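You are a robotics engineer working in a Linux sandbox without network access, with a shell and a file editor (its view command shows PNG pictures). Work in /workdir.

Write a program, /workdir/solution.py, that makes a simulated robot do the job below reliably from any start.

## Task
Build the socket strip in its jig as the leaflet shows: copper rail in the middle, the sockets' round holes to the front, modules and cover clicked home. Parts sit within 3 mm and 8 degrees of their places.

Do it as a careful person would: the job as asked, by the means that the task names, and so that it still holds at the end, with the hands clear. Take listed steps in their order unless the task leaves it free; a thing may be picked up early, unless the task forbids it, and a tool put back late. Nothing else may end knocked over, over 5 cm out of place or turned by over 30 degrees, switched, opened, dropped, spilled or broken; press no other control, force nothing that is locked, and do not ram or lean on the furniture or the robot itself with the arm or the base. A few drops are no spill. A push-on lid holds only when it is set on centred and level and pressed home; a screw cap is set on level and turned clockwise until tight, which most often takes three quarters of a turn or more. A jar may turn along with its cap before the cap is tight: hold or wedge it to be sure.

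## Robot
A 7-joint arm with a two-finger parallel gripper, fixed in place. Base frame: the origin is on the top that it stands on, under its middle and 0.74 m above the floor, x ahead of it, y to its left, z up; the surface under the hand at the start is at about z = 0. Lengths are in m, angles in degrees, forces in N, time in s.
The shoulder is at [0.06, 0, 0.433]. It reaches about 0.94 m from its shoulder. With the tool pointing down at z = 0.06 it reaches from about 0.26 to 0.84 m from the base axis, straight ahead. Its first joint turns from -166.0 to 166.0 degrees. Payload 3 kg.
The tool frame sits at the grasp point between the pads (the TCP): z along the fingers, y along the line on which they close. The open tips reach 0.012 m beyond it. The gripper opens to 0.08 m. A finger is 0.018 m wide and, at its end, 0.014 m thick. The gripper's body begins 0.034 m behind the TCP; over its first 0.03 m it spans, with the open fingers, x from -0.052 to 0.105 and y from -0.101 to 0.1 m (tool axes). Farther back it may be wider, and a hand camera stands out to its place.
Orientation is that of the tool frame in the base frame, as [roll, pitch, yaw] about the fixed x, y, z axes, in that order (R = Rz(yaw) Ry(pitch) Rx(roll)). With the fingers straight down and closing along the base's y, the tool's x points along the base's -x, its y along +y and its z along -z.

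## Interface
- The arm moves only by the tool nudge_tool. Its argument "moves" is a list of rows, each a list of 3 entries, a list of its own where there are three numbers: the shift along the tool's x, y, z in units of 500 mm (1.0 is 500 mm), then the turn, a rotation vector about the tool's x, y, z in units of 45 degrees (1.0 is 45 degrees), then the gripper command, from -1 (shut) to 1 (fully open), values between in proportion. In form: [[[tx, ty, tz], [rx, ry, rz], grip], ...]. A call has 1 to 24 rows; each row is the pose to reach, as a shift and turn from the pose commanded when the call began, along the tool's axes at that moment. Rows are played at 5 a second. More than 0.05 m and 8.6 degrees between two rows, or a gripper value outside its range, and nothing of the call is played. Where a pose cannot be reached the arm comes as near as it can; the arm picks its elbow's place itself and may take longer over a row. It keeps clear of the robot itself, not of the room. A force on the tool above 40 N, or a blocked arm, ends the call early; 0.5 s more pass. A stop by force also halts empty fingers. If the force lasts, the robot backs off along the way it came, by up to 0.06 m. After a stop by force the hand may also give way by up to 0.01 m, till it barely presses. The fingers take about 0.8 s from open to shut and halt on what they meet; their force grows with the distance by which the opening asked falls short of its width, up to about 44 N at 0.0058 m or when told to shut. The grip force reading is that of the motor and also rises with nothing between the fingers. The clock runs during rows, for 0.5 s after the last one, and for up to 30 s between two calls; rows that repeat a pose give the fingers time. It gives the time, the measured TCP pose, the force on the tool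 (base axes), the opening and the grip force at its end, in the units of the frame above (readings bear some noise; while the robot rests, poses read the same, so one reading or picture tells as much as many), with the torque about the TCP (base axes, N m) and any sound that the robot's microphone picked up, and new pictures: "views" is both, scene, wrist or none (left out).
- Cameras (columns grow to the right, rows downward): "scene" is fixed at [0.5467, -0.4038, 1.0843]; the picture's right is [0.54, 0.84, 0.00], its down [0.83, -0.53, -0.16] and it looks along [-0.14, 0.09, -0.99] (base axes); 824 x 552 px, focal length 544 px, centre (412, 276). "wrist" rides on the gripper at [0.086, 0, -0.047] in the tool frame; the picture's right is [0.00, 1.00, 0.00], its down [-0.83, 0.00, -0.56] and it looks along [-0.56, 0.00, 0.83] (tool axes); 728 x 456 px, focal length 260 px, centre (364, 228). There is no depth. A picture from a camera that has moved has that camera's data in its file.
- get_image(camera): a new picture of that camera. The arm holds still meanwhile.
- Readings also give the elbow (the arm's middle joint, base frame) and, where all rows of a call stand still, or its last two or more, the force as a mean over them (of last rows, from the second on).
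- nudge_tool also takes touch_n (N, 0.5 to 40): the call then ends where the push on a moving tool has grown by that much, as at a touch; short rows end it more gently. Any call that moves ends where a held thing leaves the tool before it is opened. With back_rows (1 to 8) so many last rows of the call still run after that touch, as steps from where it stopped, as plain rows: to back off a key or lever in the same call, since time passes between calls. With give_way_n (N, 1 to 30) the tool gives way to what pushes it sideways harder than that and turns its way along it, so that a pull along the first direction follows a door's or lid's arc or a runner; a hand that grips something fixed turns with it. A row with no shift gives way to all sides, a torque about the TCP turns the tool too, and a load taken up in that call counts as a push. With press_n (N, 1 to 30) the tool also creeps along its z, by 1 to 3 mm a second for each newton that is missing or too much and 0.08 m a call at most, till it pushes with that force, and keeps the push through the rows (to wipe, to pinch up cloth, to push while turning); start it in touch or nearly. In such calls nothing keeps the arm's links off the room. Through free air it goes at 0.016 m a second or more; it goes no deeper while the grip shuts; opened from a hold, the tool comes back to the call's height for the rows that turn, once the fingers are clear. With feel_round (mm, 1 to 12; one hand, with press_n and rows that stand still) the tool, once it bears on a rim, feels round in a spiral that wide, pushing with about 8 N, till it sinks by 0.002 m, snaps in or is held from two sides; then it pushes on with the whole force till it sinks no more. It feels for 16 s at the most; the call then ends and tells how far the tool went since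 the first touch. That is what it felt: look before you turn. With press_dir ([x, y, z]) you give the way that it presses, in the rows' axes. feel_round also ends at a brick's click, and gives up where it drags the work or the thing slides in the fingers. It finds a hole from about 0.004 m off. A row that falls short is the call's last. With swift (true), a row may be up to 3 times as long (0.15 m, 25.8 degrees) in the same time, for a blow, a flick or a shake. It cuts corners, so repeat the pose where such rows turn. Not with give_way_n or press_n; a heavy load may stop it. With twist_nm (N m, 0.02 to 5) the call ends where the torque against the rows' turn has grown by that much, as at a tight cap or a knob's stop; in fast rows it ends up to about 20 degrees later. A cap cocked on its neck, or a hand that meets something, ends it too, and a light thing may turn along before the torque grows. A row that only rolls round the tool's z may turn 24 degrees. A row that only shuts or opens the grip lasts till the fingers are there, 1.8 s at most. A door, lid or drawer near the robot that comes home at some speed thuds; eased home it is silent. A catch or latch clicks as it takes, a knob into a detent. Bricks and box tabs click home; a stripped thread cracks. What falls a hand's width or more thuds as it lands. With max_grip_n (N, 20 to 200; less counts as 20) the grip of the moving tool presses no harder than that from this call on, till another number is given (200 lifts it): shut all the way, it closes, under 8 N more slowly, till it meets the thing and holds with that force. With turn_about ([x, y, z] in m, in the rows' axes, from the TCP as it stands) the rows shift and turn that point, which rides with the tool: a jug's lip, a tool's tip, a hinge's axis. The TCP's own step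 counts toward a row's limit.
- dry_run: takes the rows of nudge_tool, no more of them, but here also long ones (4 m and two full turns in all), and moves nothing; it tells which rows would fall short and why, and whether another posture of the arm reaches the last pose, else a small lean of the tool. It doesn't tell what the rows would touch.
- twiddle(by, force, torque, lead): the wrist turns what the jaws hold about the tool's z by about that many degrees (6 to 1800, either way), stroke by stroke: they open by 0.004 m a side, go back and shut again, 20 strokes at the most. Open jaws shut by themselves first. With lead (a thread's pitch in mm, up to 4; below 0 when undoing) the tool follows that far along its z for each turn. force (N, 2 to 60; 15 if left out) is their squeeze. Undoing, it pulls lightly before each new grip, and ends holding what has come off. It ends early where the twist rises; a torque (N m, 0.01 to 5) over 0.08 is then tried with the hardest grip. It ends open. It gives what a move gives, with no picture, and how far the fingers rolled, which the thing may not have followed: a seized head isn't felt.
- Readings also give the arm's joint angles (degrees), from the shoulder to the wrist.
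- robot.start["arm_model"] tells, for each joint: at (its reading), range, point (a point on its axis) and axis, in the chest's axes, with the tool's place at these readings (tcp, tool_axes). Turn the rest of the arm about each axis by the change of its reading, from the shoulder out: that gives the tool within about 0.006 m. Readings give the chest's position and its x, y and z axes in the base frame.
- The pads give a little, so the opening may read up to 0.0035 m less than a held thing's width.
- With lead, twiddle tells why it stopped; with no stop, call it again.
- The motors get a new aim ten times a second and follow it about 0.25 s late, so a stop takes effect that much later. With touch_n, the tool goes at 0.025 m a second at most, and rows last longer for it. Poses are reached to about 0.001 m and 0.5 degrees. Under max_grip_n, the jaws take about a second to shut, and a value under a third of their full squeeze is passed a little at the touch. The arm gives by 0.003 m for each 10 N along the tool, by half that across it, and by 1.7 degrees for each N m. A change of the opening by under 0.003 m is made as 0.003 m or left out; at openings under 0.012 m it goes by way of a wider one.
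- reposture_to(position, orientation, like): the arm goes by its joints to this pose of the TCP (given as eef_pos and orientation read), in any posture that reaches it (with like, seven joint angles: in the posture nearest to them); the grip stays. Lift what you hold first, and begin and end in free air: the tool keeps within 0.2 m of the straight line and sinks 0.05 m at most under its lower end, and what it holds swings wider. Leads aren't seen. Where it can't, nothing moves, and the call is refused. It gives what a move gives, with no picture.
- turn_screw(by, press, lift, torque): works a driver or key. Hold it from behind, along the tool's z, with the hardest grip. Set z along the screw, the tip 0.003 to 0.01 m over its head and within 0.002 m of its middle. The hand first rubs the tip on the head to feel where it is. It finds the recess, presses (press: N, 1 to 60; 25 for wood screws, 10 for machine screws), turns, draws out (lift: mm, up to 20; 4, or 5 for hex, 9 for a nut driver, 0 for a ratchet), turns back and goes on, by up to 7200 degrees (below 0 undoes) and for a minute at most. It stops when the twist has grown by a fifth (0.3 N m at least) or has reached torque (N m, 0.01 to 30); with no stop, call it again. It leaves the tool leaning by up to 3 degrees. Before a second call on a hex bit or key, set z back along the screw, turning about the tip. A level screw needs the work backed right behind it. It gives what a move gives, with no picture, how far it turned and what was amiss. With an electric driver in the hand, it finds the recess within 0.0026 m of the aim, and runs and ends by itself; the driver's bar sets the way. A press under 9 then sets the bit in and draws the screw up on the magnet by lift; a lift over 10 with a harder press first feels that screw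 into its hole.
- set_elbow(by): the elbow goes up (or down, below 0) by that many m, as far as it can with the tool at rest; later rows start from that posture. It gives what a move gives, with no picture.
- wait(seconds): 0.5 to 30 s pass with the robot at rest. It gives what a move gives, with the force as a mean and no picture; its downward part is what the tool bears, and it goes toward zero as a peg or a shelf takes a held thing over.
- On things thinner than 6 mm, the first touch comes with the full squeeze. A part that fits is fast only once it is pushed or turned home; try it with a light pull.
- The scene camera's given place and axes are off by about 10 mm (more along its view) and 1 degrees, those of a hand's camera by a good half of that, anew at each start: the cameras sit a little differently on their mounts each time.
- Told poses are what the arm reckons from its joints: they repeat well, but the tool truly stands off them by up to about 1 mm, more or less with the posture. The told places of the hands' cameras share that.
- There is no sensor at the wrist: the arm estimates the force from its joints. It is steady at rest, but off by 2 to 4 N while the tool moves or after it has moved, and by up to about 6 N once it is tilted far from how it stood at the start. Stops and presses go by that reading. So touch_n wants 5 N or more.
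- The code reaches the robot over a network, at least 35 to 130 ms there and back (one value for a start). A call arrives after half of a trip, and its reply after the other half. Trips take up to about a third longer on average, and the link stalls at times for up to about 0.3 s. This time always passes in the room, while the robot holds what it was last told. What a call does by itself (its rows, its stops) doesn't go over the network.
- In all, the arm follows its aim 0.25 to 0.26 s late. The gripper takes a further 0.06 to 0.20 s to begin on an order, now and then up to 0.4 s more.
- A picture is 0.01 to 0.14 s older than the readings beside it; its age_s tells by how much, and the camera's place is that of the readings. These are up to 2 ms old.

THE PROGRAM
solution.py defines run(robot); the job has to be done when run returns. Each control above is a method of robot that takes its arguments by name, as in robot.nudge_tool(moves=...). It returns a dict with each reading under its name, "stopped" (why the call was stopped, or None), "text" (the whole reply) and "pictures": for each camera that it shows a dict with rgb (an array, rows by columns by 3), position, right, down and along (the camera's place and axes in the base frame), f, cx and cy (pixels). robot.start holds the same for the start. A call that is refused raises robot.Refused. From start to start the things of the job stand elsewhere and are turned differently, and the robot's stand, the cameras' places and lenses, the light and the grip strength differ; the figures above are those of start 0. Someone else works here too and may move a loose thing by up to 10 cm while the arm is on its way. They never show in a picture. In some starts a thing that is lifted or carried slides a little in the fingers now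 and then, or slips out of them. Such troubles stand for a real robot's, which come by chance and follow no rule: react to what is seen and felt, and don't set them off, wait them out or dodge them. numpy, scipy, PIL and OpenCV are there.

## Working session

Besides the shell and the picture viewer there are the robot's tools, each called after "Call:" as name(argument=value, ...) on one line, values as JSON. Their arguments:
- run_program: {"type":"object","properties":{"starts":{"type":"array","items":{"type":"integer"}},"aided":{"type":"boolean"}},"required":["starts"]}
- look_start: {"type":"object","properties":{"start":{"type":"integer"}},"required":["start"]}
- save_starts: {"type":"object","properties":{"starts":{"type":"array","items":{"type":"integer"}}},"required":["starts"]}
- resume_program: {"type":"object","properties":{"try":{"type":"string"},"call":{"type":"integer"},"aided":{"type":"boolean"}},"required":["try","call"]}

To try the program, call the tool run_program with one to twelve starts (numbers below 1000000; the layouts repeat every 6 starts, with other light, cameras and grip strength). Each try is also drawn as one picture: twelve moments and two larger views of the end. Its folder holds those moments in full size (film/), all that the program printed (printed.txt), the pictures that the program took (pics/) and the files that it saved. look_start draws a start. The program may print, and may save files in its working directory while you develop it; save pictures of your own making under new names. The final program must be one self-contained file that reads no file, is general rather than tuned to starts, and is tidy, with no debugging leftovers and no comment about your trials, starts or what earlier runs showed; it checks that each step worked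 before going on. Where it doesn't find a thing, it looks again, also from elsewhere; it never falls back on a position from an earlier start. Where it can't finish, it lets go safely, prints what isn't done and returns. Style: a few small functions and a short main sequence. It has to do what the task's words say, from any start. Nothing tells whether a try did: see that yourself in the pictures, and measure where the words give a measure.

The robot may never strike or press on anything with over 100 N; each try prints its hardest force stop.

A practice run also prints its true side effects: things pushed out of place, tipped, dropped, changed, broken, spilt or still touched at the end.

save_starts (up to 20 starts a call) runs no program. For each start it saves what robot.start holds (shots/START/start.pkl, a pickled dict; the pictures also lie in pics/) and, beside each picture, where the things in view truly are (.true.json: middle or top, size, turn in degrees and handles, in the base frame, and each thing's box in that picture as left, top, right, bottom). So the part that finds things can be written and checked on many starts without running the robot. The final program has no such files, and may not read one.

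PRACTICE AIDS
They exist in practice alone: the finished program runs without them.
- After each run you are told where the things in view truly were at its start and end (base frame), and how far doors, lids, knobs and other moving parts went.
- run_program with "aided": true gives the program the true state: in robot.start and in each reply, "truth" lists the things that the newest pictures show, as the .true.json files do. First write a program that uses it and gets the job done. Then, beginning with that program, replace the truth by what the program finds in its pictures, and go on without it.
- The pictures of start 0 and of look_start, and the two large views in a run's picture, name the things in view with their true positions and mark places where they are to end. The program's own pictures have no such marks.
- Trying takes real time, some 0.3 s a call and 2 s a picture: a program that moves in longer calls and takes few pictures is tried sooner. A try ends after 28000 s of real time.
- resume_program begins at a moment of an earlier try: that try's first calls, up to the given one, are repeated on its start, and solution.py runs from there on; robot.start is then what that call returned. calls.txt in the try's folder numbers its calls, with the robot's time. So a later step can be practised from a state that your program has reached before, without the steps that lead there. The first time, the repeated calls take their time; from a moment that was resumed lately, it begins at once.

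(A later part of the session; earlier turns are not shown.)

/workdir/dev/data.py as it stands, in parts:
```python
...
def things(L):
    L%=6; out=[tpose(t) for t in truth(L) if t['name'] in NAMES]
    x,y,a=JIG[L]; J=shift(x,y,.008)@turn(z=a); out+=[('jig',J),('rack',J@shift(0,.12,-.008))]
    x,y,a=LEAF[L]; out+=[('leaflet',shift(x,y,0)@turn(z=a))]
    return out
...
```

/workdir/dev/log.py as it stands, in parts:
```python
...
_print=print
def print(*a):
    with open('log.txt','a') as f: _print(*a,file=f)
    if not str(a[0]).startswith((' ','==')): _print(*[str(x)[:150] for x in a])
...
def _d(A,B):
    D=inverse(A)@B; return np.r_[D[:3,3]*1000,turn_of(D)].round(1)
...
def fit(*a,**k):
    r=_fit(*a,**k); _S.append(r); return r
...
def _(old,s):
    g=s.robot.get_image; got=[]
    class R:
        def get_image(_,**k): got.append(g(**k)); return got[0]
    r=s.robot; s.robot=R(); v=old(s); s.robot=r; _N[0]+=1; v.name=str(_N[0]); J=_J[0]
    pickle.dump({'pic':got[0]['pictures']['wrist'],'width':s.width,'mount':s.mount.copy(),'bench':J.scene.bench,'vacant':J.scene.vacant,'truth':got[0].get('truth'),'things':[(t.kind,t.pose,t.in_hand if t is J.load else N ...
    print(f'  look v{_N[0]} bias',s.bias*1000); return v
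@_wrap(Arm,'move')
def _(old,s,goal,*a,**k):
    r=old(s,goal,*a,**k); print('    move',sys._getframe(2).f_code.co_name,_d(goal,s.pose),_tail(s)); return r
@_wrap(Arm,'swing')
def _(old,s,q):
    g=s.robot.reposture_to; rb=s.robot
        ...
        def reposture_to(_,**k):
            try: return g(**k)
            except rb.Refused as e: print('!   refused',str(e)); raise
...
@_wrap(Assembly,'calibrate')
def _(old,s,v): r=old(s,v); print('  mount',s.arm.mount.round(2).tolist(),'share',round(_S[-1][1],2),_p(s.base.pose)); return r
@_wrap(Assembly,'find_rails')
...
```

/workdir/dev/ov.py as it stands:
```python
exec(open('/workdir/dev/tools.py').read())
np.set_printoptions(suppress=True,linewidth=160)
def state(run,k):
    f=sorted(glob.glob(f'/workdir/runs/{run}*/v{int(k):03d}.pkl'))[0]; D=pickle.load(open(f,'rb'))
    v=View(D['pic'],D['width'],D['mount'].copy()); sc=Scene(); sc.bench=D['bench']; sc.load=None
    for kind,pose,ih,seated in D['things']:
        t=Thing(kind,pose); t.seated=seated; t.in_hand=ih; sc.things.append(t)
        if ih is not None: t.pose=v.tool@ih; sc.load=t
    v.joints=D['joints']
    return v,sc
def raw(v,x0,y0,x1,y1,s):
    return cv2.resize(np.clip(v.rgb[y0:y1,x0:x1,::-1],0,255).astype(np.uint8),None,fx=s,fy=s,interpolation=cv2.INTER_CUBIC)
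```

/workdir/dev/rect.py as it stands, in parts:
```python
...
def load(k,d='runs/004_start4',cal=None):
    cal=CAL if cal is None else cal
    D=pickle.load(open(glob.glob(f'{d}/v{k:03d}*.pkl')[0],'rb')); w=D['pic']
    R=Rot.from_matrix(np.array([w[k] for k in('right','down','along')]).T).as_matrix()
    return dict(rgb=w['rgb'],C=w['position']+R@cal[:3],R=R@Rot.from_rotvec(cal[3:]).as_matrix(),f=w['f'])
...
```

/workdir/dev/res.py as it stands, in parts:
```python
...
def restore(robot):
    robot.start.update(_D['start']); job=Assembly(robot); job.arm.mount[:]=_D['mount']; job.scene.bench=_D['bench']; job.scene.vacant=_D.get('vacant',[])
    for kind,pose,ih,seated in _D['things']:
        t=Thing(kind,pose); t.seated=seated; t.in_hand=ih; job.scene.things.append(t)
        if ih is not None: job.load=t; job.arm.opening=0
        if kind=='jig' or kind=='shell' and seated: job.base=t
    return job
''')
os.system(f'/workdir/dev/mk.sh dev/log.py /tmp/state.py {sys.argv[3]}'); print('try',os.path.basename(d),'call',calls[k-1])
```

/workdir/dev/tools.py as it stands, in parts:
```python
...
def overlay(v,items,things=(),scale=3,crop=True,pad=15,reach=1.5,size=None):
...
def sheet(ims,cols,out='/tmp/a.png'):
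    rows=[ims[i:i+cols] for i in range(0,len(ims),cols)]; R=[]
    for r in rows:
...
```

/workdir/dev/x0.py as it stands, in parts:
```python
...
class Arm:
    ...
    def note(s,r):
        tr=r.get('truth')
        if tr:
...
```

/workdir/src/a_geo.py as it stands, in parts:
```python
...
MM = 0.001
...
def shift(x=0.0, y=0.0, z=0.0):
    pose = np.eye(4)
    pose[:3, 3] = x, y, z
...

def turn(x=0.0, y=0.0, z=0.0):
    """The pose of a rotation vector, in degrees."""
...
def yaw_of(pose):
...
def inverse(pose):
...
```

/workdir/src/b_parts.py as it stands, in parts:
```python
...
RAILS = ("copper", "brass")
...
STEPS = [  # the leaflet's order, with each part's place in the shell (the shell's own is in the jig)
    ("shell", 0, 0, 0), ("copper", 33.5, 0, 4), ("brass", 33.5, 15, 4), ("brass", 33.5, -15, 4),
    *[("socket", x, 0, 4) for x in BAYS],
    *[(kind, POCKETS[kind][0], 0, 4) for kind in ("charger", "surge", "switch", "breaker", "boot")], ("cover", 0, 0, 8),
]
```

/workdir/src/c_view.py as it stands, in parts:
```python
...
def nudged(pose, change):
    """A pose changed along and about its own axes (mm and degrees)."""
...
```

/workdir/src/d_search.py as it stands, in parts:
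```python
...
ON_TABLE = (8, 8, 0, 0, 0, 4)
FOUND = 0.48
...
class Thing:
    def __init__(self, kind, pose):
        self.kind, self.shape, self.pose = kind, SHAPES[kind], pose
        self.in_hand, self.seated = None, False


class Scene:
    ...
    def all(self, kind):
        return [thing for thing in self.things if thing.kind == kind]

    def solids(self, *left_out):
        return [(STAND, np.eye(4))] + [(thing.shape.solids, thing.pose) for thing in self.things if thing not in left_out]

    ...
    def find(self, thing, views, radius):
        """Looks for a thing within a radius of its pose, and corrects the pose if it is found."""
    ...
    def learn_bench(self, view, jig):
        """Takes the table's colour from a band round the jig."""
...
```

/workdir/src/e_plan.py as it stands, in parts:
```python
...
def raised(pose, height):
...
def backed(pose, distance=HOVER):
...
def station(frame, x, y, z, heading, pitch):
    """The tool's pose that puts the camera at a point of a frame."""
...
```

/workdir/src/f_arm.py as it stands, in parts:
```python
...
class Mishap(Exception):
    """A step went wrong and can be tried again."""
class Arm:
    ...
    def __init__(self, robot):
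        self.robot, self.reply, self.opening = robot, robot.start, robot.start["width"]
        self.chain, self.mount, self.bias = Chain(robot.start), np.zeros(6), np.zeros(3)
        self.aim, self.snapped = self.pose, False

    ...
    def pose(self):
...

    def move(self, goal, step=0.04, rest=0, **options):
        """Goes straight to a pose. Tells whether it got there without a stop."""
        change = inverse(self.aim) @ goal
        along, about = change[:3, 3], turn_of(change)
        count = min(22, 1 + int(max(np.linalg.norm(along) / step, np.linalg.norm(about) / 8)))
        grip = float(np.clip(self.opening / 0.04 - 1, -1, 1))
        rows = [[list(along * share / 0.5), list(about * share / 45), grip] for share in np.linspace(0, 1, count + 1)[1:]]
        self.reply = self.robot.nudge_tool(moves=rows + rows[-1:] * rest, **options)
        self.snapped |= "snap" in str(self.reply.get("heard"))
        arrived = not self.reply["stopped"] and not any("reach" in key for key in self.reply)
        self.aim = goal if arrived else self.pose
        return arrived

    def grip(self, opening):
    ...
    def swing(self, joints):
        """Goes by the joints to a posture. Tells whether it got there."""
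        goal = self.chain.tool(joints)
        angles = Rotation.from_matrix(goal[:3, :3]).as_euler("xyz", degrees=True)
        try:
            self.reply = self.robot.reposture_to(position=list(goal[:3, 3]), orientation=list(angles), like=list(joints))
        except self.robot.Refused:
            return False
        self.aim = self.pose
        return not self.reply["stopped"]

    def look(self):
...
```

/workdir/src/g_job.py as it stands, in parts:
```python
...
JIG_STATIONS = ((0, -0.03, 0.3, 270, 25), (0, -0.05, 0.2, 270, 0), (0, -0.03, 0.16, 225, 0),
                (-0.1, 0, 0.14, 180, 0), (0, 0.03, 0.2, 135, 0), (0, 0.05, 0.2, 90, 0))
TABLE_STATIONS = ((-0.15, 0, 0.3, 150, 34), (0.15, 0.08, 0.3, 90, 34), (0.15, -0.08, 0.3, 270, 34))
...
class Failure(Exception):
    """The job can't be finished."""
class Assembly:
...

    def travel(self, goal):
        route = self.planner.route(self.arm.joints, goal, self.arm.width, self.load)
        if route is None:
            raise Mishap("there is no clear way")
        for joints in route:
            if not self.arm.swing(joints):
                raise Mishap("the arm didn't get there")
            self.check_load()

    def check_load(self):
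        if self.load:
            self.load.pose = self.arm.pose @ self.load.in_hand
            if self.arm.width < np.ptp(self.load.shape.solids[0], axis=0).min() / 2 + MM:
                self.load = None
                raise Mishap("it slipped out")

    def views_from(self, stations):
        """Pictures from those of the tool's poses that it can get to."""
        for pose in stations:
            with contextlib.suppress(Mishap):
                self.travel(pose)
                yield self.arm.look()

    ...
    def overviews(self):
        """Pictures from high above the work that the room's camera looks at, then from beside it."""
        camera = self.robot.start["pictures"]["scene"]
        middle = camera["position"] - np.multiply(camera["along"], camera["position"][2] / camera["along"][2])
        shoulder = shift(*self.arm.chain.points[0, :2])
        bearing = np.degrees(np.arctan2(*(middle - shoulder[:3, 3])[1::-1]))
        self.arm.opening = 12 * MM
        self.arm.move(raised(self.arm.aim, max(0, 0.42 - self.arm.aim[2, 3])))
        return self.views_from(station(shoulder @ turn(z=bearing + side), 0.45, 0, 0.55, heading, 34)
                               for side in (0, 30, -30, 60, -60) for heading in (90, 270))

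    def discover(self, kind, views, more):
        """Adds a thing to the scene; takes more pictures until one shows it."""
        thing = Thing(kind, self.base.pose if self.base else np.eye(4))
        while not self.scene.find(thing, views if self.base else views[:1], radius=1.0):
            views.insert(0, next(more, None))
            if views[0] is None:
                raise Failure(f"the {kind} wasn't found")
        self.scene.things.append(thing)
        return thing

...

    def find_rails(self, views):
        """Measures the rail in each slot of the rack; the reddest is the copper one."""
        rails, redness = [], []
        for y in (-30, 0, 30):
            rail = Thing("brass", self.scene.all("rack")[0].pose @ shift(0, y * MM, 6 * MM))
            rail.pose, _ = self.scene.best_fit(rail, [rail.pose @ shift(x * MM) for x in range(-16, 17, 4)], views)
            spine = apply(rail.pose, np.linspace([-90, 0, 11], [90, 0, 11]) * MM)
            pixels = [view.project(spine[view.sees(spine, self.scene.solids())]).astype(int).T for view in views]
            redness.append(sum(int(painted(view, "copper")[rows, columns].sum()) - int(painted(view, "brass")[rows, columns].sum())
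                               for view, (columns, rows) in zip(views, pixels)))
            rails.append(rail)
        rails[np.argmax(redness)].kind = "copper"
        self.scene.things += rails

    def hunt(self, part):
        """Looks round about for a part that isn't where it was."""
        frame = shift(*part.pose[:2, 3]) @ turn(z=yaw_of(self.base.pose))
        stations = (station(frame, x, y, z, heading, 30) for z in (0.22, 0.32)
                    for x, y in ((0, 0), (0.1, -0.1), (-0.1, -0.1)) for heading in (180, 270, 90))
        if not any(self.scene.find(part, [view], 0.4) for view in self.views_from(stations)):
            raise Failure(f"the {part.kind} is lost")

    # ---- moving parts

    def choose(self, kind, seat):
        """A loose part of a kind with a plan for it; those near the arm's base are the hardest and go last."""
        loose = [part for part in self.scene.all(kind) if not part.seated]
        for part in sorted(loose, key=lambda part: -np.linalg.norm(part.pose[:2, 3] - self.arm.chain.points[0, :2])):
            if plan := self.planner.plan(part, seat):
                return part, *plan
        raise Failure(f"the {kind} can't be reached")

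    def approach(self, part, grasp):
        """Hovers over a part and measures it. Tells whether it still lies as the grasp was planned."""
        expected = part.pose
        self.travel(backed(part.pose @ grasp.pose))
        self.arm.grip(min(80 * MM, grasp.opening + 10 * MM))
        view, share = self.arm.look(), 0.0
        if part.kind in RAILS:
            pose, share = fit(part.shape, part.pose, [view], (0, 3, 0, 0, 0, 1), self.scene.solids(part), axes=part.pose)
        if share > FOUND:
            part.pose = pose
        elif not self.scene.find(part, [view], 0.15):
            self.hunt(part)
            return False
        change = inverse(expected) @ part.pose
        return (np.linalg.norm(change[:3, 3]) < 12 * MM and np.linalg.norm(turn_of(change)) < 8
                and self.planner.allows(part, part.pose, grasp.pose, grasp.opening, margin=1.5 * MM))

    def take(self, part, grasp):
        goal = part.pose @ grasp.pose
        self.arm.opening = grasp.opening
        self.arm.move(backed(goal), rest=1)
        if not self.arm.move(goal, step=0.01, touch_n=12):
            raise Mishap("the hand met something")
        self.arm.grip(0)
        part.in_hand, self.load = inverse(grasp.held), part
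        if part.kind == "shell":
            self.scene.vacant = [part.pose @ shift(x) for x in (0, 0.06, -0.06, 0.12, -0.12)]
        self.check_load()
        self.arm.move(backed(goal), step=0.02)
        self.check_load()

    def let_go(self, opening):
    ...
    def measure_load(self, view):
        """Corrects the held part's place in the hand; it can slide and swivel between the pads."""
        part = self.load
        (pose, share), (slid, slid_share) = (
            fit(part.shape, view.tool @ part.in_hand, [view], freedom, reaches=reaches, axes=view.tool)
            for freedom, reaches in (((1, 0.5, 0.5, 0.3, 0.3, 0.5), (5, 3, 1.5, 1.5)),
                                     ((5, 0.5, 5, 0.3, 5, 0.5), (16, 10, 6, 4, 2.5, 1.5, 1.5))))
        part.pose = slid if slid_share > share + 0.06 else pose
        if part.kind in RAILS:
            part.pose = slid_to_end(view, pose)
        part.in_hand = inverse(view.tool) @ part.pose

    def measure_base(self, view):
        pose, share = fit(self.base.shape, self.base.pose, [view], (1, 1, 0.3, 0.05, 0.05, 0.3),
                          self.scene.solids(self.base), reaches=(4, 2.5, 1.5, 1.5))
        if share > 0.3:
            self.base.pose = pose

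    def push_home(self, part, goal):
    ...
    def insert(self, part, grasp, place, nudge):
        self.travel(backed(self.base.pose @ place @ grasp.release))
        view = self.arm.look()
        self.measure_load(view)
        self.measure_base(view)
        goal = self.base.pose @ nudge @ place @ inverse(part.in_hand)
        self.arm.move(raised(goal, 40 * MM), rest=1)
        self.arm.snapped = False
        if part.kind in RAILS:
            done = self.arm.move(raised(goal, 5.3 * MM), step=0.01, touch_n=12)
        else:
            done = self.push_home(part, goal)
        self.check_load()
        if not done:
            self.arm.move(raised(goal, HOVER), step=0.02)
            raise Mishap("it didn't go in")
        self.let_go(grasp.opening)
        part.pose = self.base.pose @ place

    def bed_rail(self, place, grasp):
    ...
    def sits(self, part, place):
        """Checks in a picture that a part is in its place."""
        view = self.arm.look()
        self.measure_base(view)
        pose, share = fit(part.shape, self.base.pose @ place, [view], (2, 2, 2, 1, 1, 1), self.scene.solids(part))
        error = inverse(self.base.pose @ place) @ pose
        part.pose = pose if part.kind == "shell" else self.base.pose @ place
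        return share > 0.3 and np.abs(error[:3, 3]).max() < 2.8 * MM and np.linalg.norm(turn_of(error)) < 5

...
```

```bash
cd /workdir; python - <<'E'
p='src/g_job.py'; s=open(p).read()
s=s.replace("for side in (0, 30, -30, 60, -60) for heading in (90, 270))","for side in (0, 15, -15) for heading in (90, 270))")
a=s.index("    def discover(self"); b=s.index("    def find_rails(self")
s=s[:a]+'''    def find_jig(self, more):
        """Finds the jig in two pictures taken opposite ways round. It lies halfway between
        where they show it, and the difference gives a first correction of the camera's mount."""
        for views in zip(more, more):
            jig, twin = Thing("jig", np.eye(4)), Thing("jig", np.eye(4))
            if self.scene.find(jig, views[:1], 1.0) and self.scene.find(twin, views[1:], 1.0):
                error = (twin.pose - jig.pose)[:3, 3] / 2
                jig.pose, self.arm.mount[:3] = shift(*error) @ jig.pose, error @ views[0].told[:3, :3] / MM
                self.base, self.scene.things = jig, [jig]
                self.scene.learn_bench(views[0], jig)
                return list(views)
        raise Failure("the jig wasn't found")

    def calibrate(self, views):
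        """Corrects the camera's mount and the jig's pose. Tells whether the pictures agree."""
        jig = self.base
        jig.pose, share = fit(jig.shape, jig.pose, views, ON_TABLE, self.scene.solids(jig),
                              reaches=(8, 6, 4, 2.5, 1.5, 1.5), calibrate=True)
        return share > FOUND

    def discover(self, kind, views, more):
        """Adds a thing to the scene; takes more pictures until one shows it."""
        thing = Thing(kind, self.base.pose)
        while not self.scene.find(thing, views, 0.7):
            views.insert(0, next(more, None))
            if views[0] is None:
                raise Failure(f"the {kind} wasn't found")
        self.scene.things.append(thing)

    def survey(self):
        more = self.overviews()
        views = self.find_jig(more)
        self.calibrate(views)
        self.discover("leaflet", views, more)
        for view in self.views_from(station(self.base.pose, *place) for place in JIG_STATIONS):
            views.append(view)
            self.calibrate(views)
        if not self.calibrate(views):
            raise Failure("the jig couldn't be measured")
        views[:0] = self.views_from(station(self.base.pose, *place) for place in TABLE_STATIONS)
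        more = self.views_from(station(self.base.pose, x, y, 0.25, heading, 34) for heading in (270, 180, 90)
                               for x in (0.25, -0.25, 0) for y in (-0.08, 0.1))
        for kind in ("rack", "cover", *(step[0] for step in STEPS if step[0] not in ("cover", *RAILS))):
            self.discover(kind, views, more)
        self.find_rails(views)

'''+s[b:]
a=s.index("    def travel(self"); b=s.index("    def views_from(self")
s=s[:a]+'''    def travel(self, goal):
        route = self.planner.route(self.arm.joints, goal, self.arm.width, self.load)
        if route is None:
            raise Mishap("there is no clear way")
        for joints in route:
            arrived = self.arm.swing(joints)
            self.check_load()
            if not arrived:
                raise Mishap("the arm didn't get there")

    def check_load(self):
        """Follows the held part. If the fingers are empty, it is taken to lie somewhere below them."""
        if part := self.load:
            part.pose = self.arm.pose @ part.in_hand
            if self.arm.emptied or self.arm.width < np.ptp(part.shape.solids[0], axis=0).min() / 2 + MM:
                part.pose, part.lost, self.load = shift(*part.pose[:2, 3]) @ turn(z=yaw_of(part.pose)), True, None
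                raise Mishap("the fingers are empty")

'''+s[b:]
a=s.index("    def hunt(self"); b=s.index("    # ---- moving parts")
s=s[:a]+'''    def hunt(self, part):
        """Looks round about for a part that isn't where it was."""
        frame = shift(*part.pose[:2, 3]) @ turn(z=yaw_of(self.base.pose))
        stations = (station(frame, x, y, z, heading, 25) for z in (0.2, 0.3)
                    for x, y in ((0, 0), (0.05, -0.1), (-0.05, -0.1)) for heading in (180, 90, 270))
        self.arm.opening, views = 12 * MM, []
        self.arm.move(backed(self.arm.aim, 20 * MM))
        for view in itertools.islice(self.views_from(stations), 5):
            views.insert(0, view)
            if len(views) > 1 and self.scene.find(part, views, 0.4):
                part.lost = False
                return
        raise Failure(f"the {part.kind} is lost")

'''+s[b:]
s=s.replace("""        loose = [part for part in self.scene.all(kind) if not part.seated]
""","""        loose = [part for part in self.scene.all(kind) if not part.seated]
        for part in loose:
            if part.lost:
                self.hunt(part)
""")
s=s.replace("""            self.hunt(part)
            return False
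        change""","""            part.lost = True
            return False
        change""")
s=s.replace("""        pose, share = fit(self.base.shape, self.base.pose, [view], (1, 1, 0.3, 0.05, 0.05, 0.3),
                          self.scene.solids(self.base), reaches=(4, 2.5, 1.5, 1.5))
        if share > 0.3:
            self.base.pose = pose
""","""        pose, share = fit(self.base.shape, self.base.pose, [view], (1, 1, 0, 0, 0, 0.3),
                          self.scene.solids(self.base), reaches=(4, 2.5, 1.5, 1.5))
        if share > 0.3:
            change = pose @ inverse(self.base.pose)
            for thing in self.scene.things:
                if thing.seated or thing is self.base:
                    thing.pose = change @ thing.pose
""")
s=s.replace("""        part.pose = pose if part.kind == "shell" else self.base.pose @ place
""","""        part.pose = self.base.pose @ place
""")
s=s.replace("part.pose = slid if slid_share > share + 0.06 else pose","part.pose = slid if slid_share > max(share + 0.06, 0.4) else pose")
s=s.replace("""        self.arm.grip(0)
        part.in_hand""","""        self.arm.grip(0)
        self.arm.emptied = False
        part.in_hand""")
s=s.replace("""        self.check_load()
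        self.let_go(opening)

""","""        self.check_load()
        self.let_go(opening)
        part.pose = pose

""")
open(p,'w').write(s)
p='src/d_search.py'; s=open(p).read()
s=s.replace("self.in_hand, self.seated = None, False","self.in_hand, self.seated, self.lost = None, False, False")
s=s.replace("for thing in self.things if thing not in left_out]","for thing in self.things\n                                       if thing not in left_out and not thing.lost]")
open(p,'w').write(s)
p='src/f_arm.py'; s=open(p).read()
s=s.replace("self.aim, self.snapped = self.pose, False","self.aim, self.snapped, self.emptied = self.pose, False, False")
s=s.replace("""        self.reply = self.robot.nudge_tool(moves=rows + rows[-1:] * rest, **options)
        self.snapped |= "snap" in str(self.reply.get("heard"))
""","""        self.note(self.robot.nudge_tool(moves=rows + rows[-1:] * rest, **options))
""")
s=s.replace("self.reply = self.robot.reposture_to(position=list(goal[:3, 3]), orientation=list(angles), like=list(joints))","self.note(self.robot.reposture_to(position=list(goal[:3, 3]), orientation=list(angles), like=list(joints)))")
s=s.replace("""    def move(self""","""    def note(self, reply):
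        self.reply = reply
        self.snapped |= "snap" in str(reply.get("heard"))
        self.emptied |= "left the tool" in str(reply["stopped"])

    def move(self""")
open(p,'w').write(s)
p='dev/log.py'; s=open(p).read()
s=s.replace("r=old(s,v); print('  mount'","r=old(s,v); print(f'  mount{len(v)}'")
s=s.replace("    print(f'  look v{_N[0]} bias',s.bias*1000); return v","""    print(f'  look v{_N[0]} bias',s.bias*1000)
    for t in J.scene.things:
        if t.lost:
            for x in got[0].get('truth') or []:
                if np.linalg.norm(np.subtract(x['centre'][:2],t.pose[:2,3]))<.12 and t.kind in x['name'].replace('strip ',''): print('  TRUTH',x['name'],x['centre'],x['yaw'],'tilt',x['tilt'],x['foot_top_z'])
    return v""")
open(p,'w').write(s)
E
cat > /tmp/x.py <<'E'
def run(robot):
    job=restore(robot); arm=job.arm; part=job.load; place=shift(-153*MM,0,4*MM)
    v=arm.look(); job.measure_load(v); job.measure_base(v)
    seat=job.base.pose@place
    for ch in [(2.5,0,0,0,0,0),(0,2.5,0,0,0,0),(-2,-2,0,0,0,0)]:
        goal=nudged(seat,np.array(ch,float))@inverse(part.in_hand)
        arm.move(raised(goal,14*MM),rest=1); arm.move(raised(goal,3*MM),rest=1); _print(ch,_d(seat,arm.pose@part.in_hand),arm.reply['wrist_force'],arm.reply['time_s'])
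        arm.move(arm.aim,rest=3,press_n=15,feel_round=4); _print(_d(seat,arm.pose@part.in_hand),arm.reply['wrist_force'],arm.reply['time_s'],{k:v for k,v in arm.reply.items() if k not in robot.start and k!='text'},arm.reply['stopped'])
        arm.aim=arm.pose
        arm.move(raised(arm.aim,25*MM)); _print('  up',_d(arm.aim,arm.pose)); v=arm.look(); job.measure_load(v)
E
grep -n 'look\|== ' runs/019_start19/log.txt | sed 's/bias.*//' | tail -12 | tr '\n' ' '; python - <<'E'
exec(open('/workdir/dev/ov.py').read())
import re
L=open('/workdir/runs/019_start19/log.txt').read(); k=int(re.findall(r'look v(\d+)',L[L.index('== boot'):])[2]); print(k)
v,sc=state('019_start19',k); sheet([raw(v,264,150,464,400,3),overlay(v,[(sc.load.shape,sc.load.pose)],scale=4,pad=30)],2)
os.system(f'python /workdir/dev/res.py 019_start19 {k} /tmp/x.py')
E
```

```text
435:  look v51  438:== boot real 674s 443:  look v52  461:  look v53  469:  look v54  484:  look v55  499:  look v56  509:  look v57  512:== cover real 781s 517:  look v58  525:  look v59  540:  look v60  try 019_start19 call 351
54
```

View /tmp/a.png

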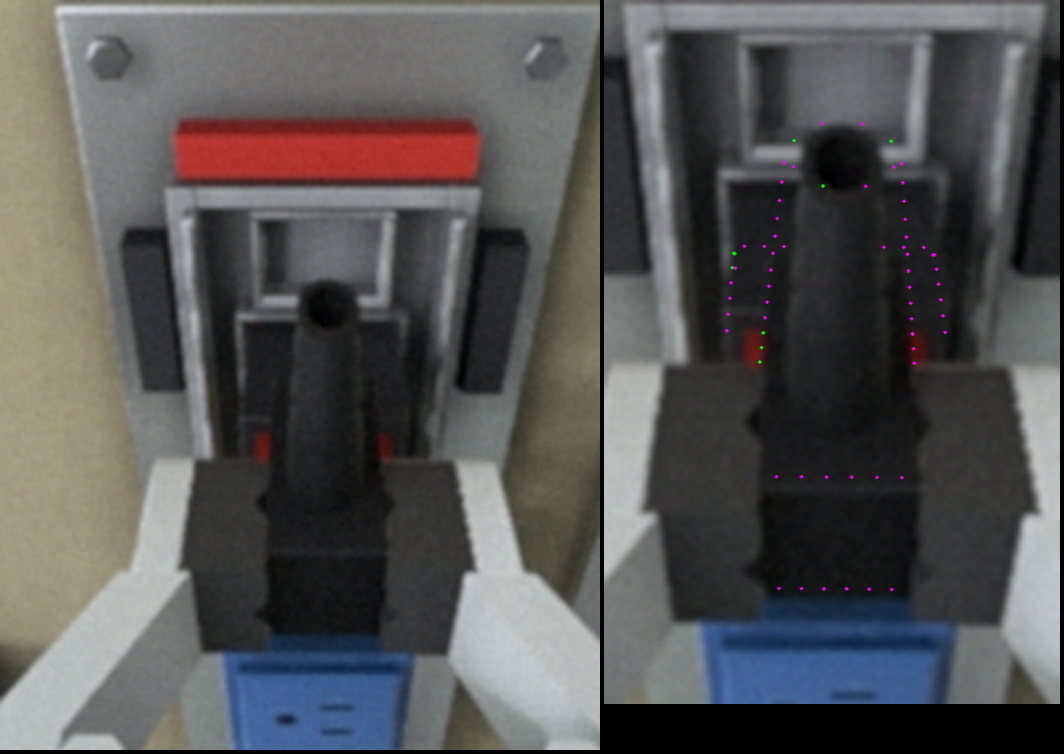

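```bash
cd /workdir; ls; wc -l src/*.py dev/*; cat dev/mk.sh; cat dev/log.py
```

```text
__pycache__
dev
old
pics
runs
shots
solution.py
src
start0
    49 src/a_geo.py
    62 src/b_model.py
   110 src/b_parts.py
   123 src/c_view.py
   151 src/d_search.py
   195 src/e_plan.py
    66 src/f_arm.py
   316 src/g_job.py
    49 dev/arm0.py
    50 dev/calib0.py
    23 dev/data.py
    20 dev/e1.py
    52 dev/e2.py
    25 dev/e3.py
    27 dev/e4.py
     3 dev/l.sh
    15 dev/l_cover.py
    22 dev/l_jig.py
    34 dev/l_mod.py
    22 dev/l_rail.py
    25 dev/l_shell.py
    82 dev/log.py
     2 dev/mk.sh
    14 dev/mont.py
    12 dev/ov.py
     7 dev/pics.py
    37 dev/rect.py
    19 dev/res.py
    43 dev/t_plan.py
    17 dev/t_search.py
    22 dev/tomo.py
    64 dev/tools.py
    83 dev/x0.py
    15 dev/x1.py
    51 dev/xlib.py
  1907 total
#!/bin/bash
cd /workdir; cat src/[a-g]_*.py "$@" > solution.py; python -m py_compile solution.py


# ======== development logging ========
import pickle, time, sys
np.set_printoptions(suppress=True, linewidth=200, precision=1)
_print=print
def print(*a):
    with open('log.txt','a') as f: _print(*a,file=f)
    if not str(a[0]).startswith((' ','==')): _print(*[str(x)[:150] for x in a])
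_J=[None]; _N=[0]; _T0=time.time()
def _d(A,B):
    D=inverse(A)@B; return np.r_[D[:3,3]*1000,turn_of(D)].round(1)
def _p(T): return f"({T[0,3]*1000:.1f},{T[1,3]*1000:.1f},{T[2,3]*1000:.1f}) yaw {yaw_of(T):.1f} tilt {np.degrees(np.arccos(np.clip(abs(T[2,2]),0,1))):.1f}"
def _wrap(cls,name):
    def deco(f):
        old=getattr(cls,name); setattr(cls,name,lambda s,*a,**k:f(old,s,*a,**k))
    return deco
_fit=fit; _S=[]
def fit(*a,**k):
    r=_fit(*a,**k); _S.append(r); return r
def _tail(s):
    r=s.reply; return f"t{r['time_s']:.0f} F{r['wrist_force']} w{r['width']*1000:.1f} g{r['grip_force']}"+''.join(f' {k}={v}' for k,v in r.items() if v and (k in('heard','stopped') or 'reach' in k or 'hardest' in k))
@_wrap(Arm,'look')
def _(old,s):
    g=s.robot.get_image; got=[]
    class R:
        def get_image(_,**k): got.append(g(**k)); return got[0]
    r=s.robot; s.robot=R(); v=old(s); s.robot=r; _N[0]+=1; v.name=str(_N[0]); J=_J[0]
    pickle.dump({'pic':got[0]['pictures']['wrist'],'width':s.width,'mount':s.mount.copy(),'bench':J.scene.bench,'vacant':J.scene.vacant,'truth':got[0].get('truth'),'things':[(t.kind,t.pose,t.in_hand if t is J.load else None,t.seated) for t in J.scene.things],'joints':s.joints},open(f'v{_N[0]:03d}.pkl','wb'))
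    print(f'  look v{_N[0]} bias',s.bias*1000)
    for t in J.scene.things:
        if t.lost:
            for x in got[0].get('truth') or []:
                if np.linalg.norm(np.subtract(x['centre'][:2],t.pose[:2,3]))<.12 and t.kind in x['name'].replace('strip ',''): print('  TRUTH',x['name'],x['centre'],x['yaw'],'tilt',x['tilt'],x['foot_top_z'])
    return v
@_wrap(Arm,'move')
def _(old,s,goal,*a,**k):
    r=old(s,goal,*a,**k); print('    move',sys._getframe(2).f_code.co_name,_d(goal,s.pose),_tail(s)); return r
@_wrap(Arm,'swing')
def _(old,s,q):
    g=s.robot.reposture_to; rb=s.robot
    class R:
        Refused=rb.Refused
        def reposture_to(_,**k):
            try: return g(**k)
            except rb.Refused as e: print('!   refused',str(e)); raise
    s.robot=R(); r=old(s,q); s.robot=rb; print('    swing' if r else '!   swing',q.round(),'off',np.abs(s.joints-q).max().round(),f'z{s.pose[2,3]*1000:.0f}',_tail(s)); return r
_gi=Grasp.__init__
def _g(s,k,*w): _gi(s,k,*w); s.way=tuple(int(x) for x in w)
Grasp.__init__=_g
@_wrap(Assembly,'__init__')
def _(old,s,r): _J[0]=s; pickle.dump({k:v for k,v in r.start.items() if k!='pictures'},open('start.pkl','wb')); old(s,r)
@_wrap(Scene,'best_fit')
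def _(old,s,t,poses,views):
    r=old(s,t,poses,views); s.last=getattr(s,'last',[])+[round(float(r[1]),2)]; return r
@_wrap(Scene,'find')
def _(old,s,t,views,*a,**k):
    P=t.pose; s.last=[]; t0=time.time(); r=old(s,t,views,*a,**k); print('  find' if r else '  NOFIND',t.kind,s.last,_p(t.pose),_d(P,t.pose) if t in s.things else '',f'{time.time()-t0:.0f}s'); return r
@_wrap(Assembly,'calibrate')
def _(old,s,v): r=old(s,v); print(f'  mount{len(v)}',s.arm.mount.round(2).tolist(),'share',round(_S[-1][1],2),_p(s.base.pose)); return r
@_wrap(Assembly,'find_rails')
def _(old,s,v): s.scene.last=[]; old(s,v); print('  rails',s.scene.last,[(t.kind,_p(t.pose)) for t in s.scene.things[-3:]])
@_wrap(Assembly,'choose')
def _(old,s,*a):
    t0=time.time(); r=old(s,*a); print('  plan',r[0].kind,_p(r[0].pose),r[1].way,'via' if r[2] is not None else '',f'{time.time()-t0:.0f}s'); return r
@_wrap(Assembly,'measure_load')
def _(old,s,v):
    P=v.tool@s.load.in_hand; n=len(_S); r=old(s,v); print('  load',_d(P,s.load.pose),[(round(float(x[1]),2),_d(P,x[0]).tolist()) for x in _S[n:]]); return r
@_wrap(Assembly,'measure_base')
def _(old,s,v):
    P=s.base.pose; old(s,v); print('  base',_d(P,_S[-1][0]),round(_S[-1][1],2))
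@_wrap(Assembly,'sits')
def _(old,s,part,place):
    r=old(s,part,place); print('  sits' if r else '! sits',part.kind,_d(s.base.pose@place,_S[-1][0]),round(_S[-1][1],2)); return r
@_wrap(Assembly,'install')
def _(old,s,kind,place): print('==',kind,f'real {time.time()-_T0:.0f}s'); return old(s,kind,place)
_ste=slid_to_end
def slid_to_end(v,P):
    r=_ste(v,P); print('  end',_d(P,r)[0]); return r
@_wrap(Assembly,'bed_rail')
def _(old,s,*a):
    r=old(s,*a); print('  bed' if r else '! bed',r); return r
```

```bash
cd /workdir; cat src/a_geo.py src/b_model.py src/b_parts.py
```

```text
import contextlib
import functools
import heapq
import itertools

import cv2
import numpy as np
from scipy.optimize import least_squares
from scipy.spatial.transform import Rotation

MM = 0.001


# ---------------------------------------------------------------- poses

def shift(x=0.0, y=0.0, z=0.0):
    pose = np.eye(4)
    pose[:3, 3] = x, y, z
    return pose


def turn(x=0.0, y=0.0, z=0.0):
    """The pose of a rotation vector, in degrees."""
    pose = np.eye(4)
    pose[:3, :3] = cv2.Rodrigues(np.radians([x, y, z]))[0]
    return pose


def turn_of(pose):
    return Rotation.from_matrix(pose[:3, :3]).as_rotvec(degrees=True)


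def yaw_of(pose):
    return np.degrees(np.arctan2(pose[1, 0], pose[0, 0]))


def inverse(pose):
    return np.linalg.inv(pose)


def apply(pose, points):
    return np.asarray(points) @ pose[:3, :3].T + pose[:3, 3]


def unit(vectors):
    return vectors / (np.linalg.norm(vectors, axis=-1, keepdims=True) + 1e-12)


DOWN = turn(x=180)


# ---------------------------------------------------------------- shapes, in mm

def box(x0, x1, y0, y1, z0, z1):
    return np.sort([[x0, y0, z0], [x1, y1, z1]], axis=0).astype(float)


def block(length, width, z0, z1, x=0.0, y=0.0):
    return box(x - length / 2, x + length / 2, y - width / 2, y + width / 2, z0, z1)


def outline(length, width, z, x=0.0, y=0.0, bright=0):
    """The four edges of a level rectangle. bright: 1 if it is lighter than its
    surroundings, -1 if darker, 0 if that depends on the light."""
    corners = [(x + a * length / 2, y + b * width / 2, z) for a, b in ((-1, -1), (1, -1), (1, 1), (-1, 1))]
    return [(corners[i - 1], corners[i], bright) for i in range(4)]


def ring(radius, z, x=0.0, y=0.0, bright=0):
    angles = np.linspace(0, 2 * np.pi, 13)
    corners = np.c_[x + radius * np.cos(angles), y + radius * np.sin(angles), np.full(13, z)]
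    return [(a, b, bright) for a, b in zip(corners, corners[1:])]


def wires(solid, floor=True):
    """The edges of a box; those of its floor can be left out."""
    (x, y, _), (length, width, _) = solid.mean(axis=0), solid[1] - solid[0]
    top, bottom = (outline(length, width, z, x, y) for z in solid[::-1, 2])
    return top + [(a[0], b[0], 0) for a, b in zip(top, bottom)] + (bottom if floor else [])


def corners_of(solid):
    return np.array(list(itertools.product(*solid.T)))


class Shape:
    """Boxes that fill space and hide things, and points along the edges that a camera sees."""

    def __init__(self, solids, edges, spacing=2.0):
        self.solids = np.array(solids) * MM
        self.bounds = np.array([self.solids[:, 0].min(axis=0), self.solids[:, 1].max(axis=0)])
        rows = []
        for start, end, bright in edges:
            run = np.subtract(end, start)
            count = int(np.clip(np.linalg.norm(run) / spacing, 1, 40))
            rows += [np.r_[(start + run * (i + 0.5) / count) * MM, unit(run), bright] for i in range(count)]
        self.points, self.tangents, bright = np.split(np.array(rows), [3, 6], axis=1)
        self.bright = bright[:, 0]


def gap(solids, pose, others):
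    """A lower bound on the distance from some boxes to other (boxes, pose); below 0 where they overlap."""
    least = np.inf
    for boxes, frame in others:
        relative = inverse(pose) @ frame
        theirs = relative[:3, :3].T
        axes = unit(np.vstack([np.eye(3), theirs, np.cross(np.eye(3)[:, None], theirs).reshape(9, 3) + 1e-6])).T
        apart = np.abs((apply(relative, boxes.mean(axis=1)) - solids.mean(axis=1)[:, None]) @ axes)
        extents = (np.ptp(solids, axis=1) @ np.abs(axes))[:, None] + np.ptp(boxes, axis=1) @ np.abs(theirs @ axes)
        least = min(least, (apart - extents / 2).max(axis=2).min())
    return least


# ---------------------------------------------------------------- the kit, in mm; each origin is under the middle

SIDES = (-1, 1)
BAYS = (-35.5, 10.5, 56.5, 102.5)
POCKETS = {"boot": (-153, 18, 22), "switch": (-126.5, 22, 30), "breaker": (-99.5, 20, 28),
           "surge": (-76.5, 14, 38), "charger": (147.5, 23, 38)}


def jig_shape():
    """The origin is on top of the plate. Each guide is chamfered towards the shell."""
    guides = [(block(40, 10.2, 0, 4, 135 * a, 34.8 * b), block(40, 8.4, 4, 7, 135 * a, 35.7 * b))
              for a in SIDES for b in SIDES]
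    guides += [(block(10.2, 14.2, 0, 4, 173.8, 19.8 * b), block(8.4, 14.2, 4, 7, 174.7, 19.8 * b)) for b in SIDES]
    stop = block(10.2, 54, 0, 4, -173.8), block(8.4, 54, 4, 7, -174.7)
    edges = outline(398.5, 93, 0)
    for foot, top in guides + [stop]:
        edges += wires(foot)[8:] + wires(top)[:4]
    return Shape([*stop, block(398.5, 93, -8, 0), *itertools.chain(*guides)], edges)


def shell_shape():
    solids = [block(336, 58, 0, 3), block(17, 22, 0, 4, 176.5)]
    edges = outline(335.7, 58, 7.8) + outline(17, 22.2, 4, 176.5)[1:] + outline(328, 46.5, 12.3, bright=-1)[1::2]
    edges += outline(328, 44, 7.8, bright=-1)[::2]
    for side in SIDES:
        solids += [box(-168, 168, 23.3 * side, 29 * side, 0, 8), box(-165, 165, 23.3 * side, 26 * side, 0, 13),
                   block(4, 58, 0, 8, 166 * side)]
        for x in (-62, 129):
            solids += [block(5.2, 7.2, 0, 11, x, 7.5 * side)]
            edges += outline(5.2, 7.2, 11, x, 7.5 * side, 1)[::2] + outline(5.2, 9.9, 9.5, x, 7.5 * side, 1)[1::2]
        for x in np.arange(-58.5, 126, 46):
            edges += outline(3.3, 4, 11.9, x, 21.5 * side, 1)[::2]
    for x, length, width in POCKETS.values():
        edges += outline(length + 4.75, width + 4.75, 10, x, 0, 1) + outline(length + 0.55, width + 0.55, 9, x, 0, -1)
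        solids += [wall for side in SIDES for wall in (block(length + 4, 2, 0, 9, x, side * (width / 2 + 1.3)),
                                                       block(2, width + 4, 0, 9, x + side * (length / 2 + 1.3)))]
    return Shape(solids, edges)


def cover_shape():
    body = block(335, 57.4, 0, 30)
    windows = [(-126.5, 15, 23.8), (-99.5, 11, 11), (-76.5, 6.3, 6.3), (147.5, 19.4, 32.4)]
    windows += [(x, 38.4, 38.2) for x in BAYS]
    return Shape([body], wires(body) + [e for x, *size in windows for e in outline(*size, 31, x, 0, -1)])


def rail_shape():
    edges = outline(195, 1.2, 13)[1::2] + outline(195, 4.4, 0.6)[1::2]
    for x, side in itertools.product((-93.4, -69, -23, 23, 69, 93.4), SIDES):
        corners = [(x + dx, 2.2 * side, z) for dx, z in ((-4, 1), (-4, 12.6), (4, 12.6), (4, 1))]
        edges += [(a, b, 0) for a, b in zip(corners, corners[1:])]
    return Shape([block(195, 1.2, 0, 13)], edges)


def rack_shape():
    bars = [box(57 * a, 67 * a, y0, y1, 6, 12) for a in SIDES for y0, y1 in ((-27, -3), (3, 27), (-39, -33), (33, 39))]
    return Shape([*bars, block(180, 84, 0, 6)], outline(179.7, 83.7, 5.8) + [e for bar in bars for e in wires(bar)])


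def module_shape(length, width, height, cap, marks):
    body = block(length, width, 0, height)
    return Shape([body, cap], wires(body) + marks)


def boot_shape():
    mouth = [(-35, 4.6 * np.cos(a), 16.5 + 4.6 * np.sin(a)) for a in np.linspace(0, 2 * np.pi, 9)]
    tail = [((-9, 7.3 * side, 16.5), (-35, 4.6 * side, 16.5), 0) for side in SIDES]
    return module_shape(17.5, 21.3, 27.6, box(-34, -9, -3.5, 3.5, 13, 20), tail + [(*pair, 0) for pair in zip(mouth, mouth[1:])])


SHAPES = {
    "jig": jig_shape(), "rack": rack_shape(), "shell": shell_shape(), "cover": cover_shape(),
    "copper": rail_shape(), "brass": rail_shape(),
    "leaflet": Shape([box(-210, 210, 0, 100, -6, 0), box(-210, 210, 100, 300, -6, 0)], outline(420, 300, 0, 0, 150, 1)),
    "socket": module_shape(43.7, 45.6, 31.5, block(35.7, 35.7, 31, 35.6),
                           outline(35.7, 35.6, 35.6) + ring(2.75, 35.8, 0, -7.85, -1)
                           + outline(2.1, 7.9, 35.8, -6.3, 4.5, -1) + outline(2.1, 7.9, 35.8, 6.3, 4.5, -1)),
    "charger": module_shape(22.6, 37.3, 31.7, block(17.7, 30, 31, 35.5),
                            outline(17.7, 30, 35.6) + outline(12.3, 5, 35.7, 0, -8, -1) + outline(12.3, 5, 35.7, 0, 8, -1)),
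    "surge": module_shape(13.7, 37.5, 30.7, block(4, 4, 30, 35), ring(2.55, 34.8, bright=1)),
    "switch": module_shape(21.4, 29.3, 31.5, block(14.5, 23.3, 31, 38.2), outline(14.5, 23.3, 38.2) + outline(14.5, 23.3, 31.7)),
    "breaker": module_shape(19.8, 27.7, 30.8, block(8.5, 8.5, 30, 38.5),
                            ring(5, 38.3, bright=-1) + ring(5, 30.8, bright=-1)),
    "boot": boot_shape(),
}
RESTS = {"jig": shift(z=8 * MM), "copper": shift(z=6 * MM), "brass": shift(z=6 * MM),
         "leaflet": shift(z=5.3 * MM) @ turn(x=60)}
GREY, BLACK, RED = (0, 180, 0, 0.25, 0.6, 9), (0, 180, 0, 0.5, 0, 0.65), (0, 13, 0.5, 1, 0.3, 9)
PAINTS = {  # hue and its tolerance, least and most saturation, least and most brightness against the picture's median
    "rack": BLACK, "shell": GREY, "cover": GREY, "leaflet": GREY, "boot": BLACK,
    "socket": (216, 22, 0.35, 1, 0.2, 9), "charger": (23, 10, 0.55, 1, 0.3, 9), "breaker": (46, 12, 0.58, 1, 0.3, 9),
    "surge": (125, 22, 0.38, 1, 0.2, 9), "switch": RED, "jig": RED,
    "copper": (15, 15, 0.45, 1, 0.3, 9), "brass": (46, 12, 0.5, 1, 0.3, 9),
}
RAILS = ("copper", "brass")
TWO_WAY = ("rack", "charger", "surge", "switch", "breaker", *RAILS)
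TWINS = {  # other poses in which a thing looks nearly the same
    "socket": [turn(z=yaw) for yaw in (90, 180, 270)], **dict.fromkeys(("shell", "cover", "boot"), [turn(z=180)]),
}
STAND = np.array([box(-198, 148, -132, 216, 67, 103), block(230, 160, 0, 67), block(160, 230, 0, 67),
                  box(-55, 102, -112, 0, 103, 150), box(-45, 102, -95, 0, 150, 215), box(-15, 132, -72, 72, 103, 520)]) * MM
GRIP_HEIGHTS = {"shell": 14, "copper": 20.5, "brass": 20.5, "socket": 30, "charger": 28, "surge": 28, "switch": 28,
                "breaker": 28, "boot": 26, "cover": 28}
STEPS = [  # the leaflet's order, with each part's place in the shell (the shell's own is in the jig)
    ("shell", 0, 0, 0), ("copper", 33.5, 0, 4), ("brass", 33.5, 15, 4), ("brass", 33.5, -15, 4),
    *[("socket", x, 0, 4) for x in BAYS],
    *[(kind, POCKETS[kind][0], 0, 4) for kind in ("charger", "surge", "switch", "breaker", "boot")], ("cover", 0, 0, 8),
]
```

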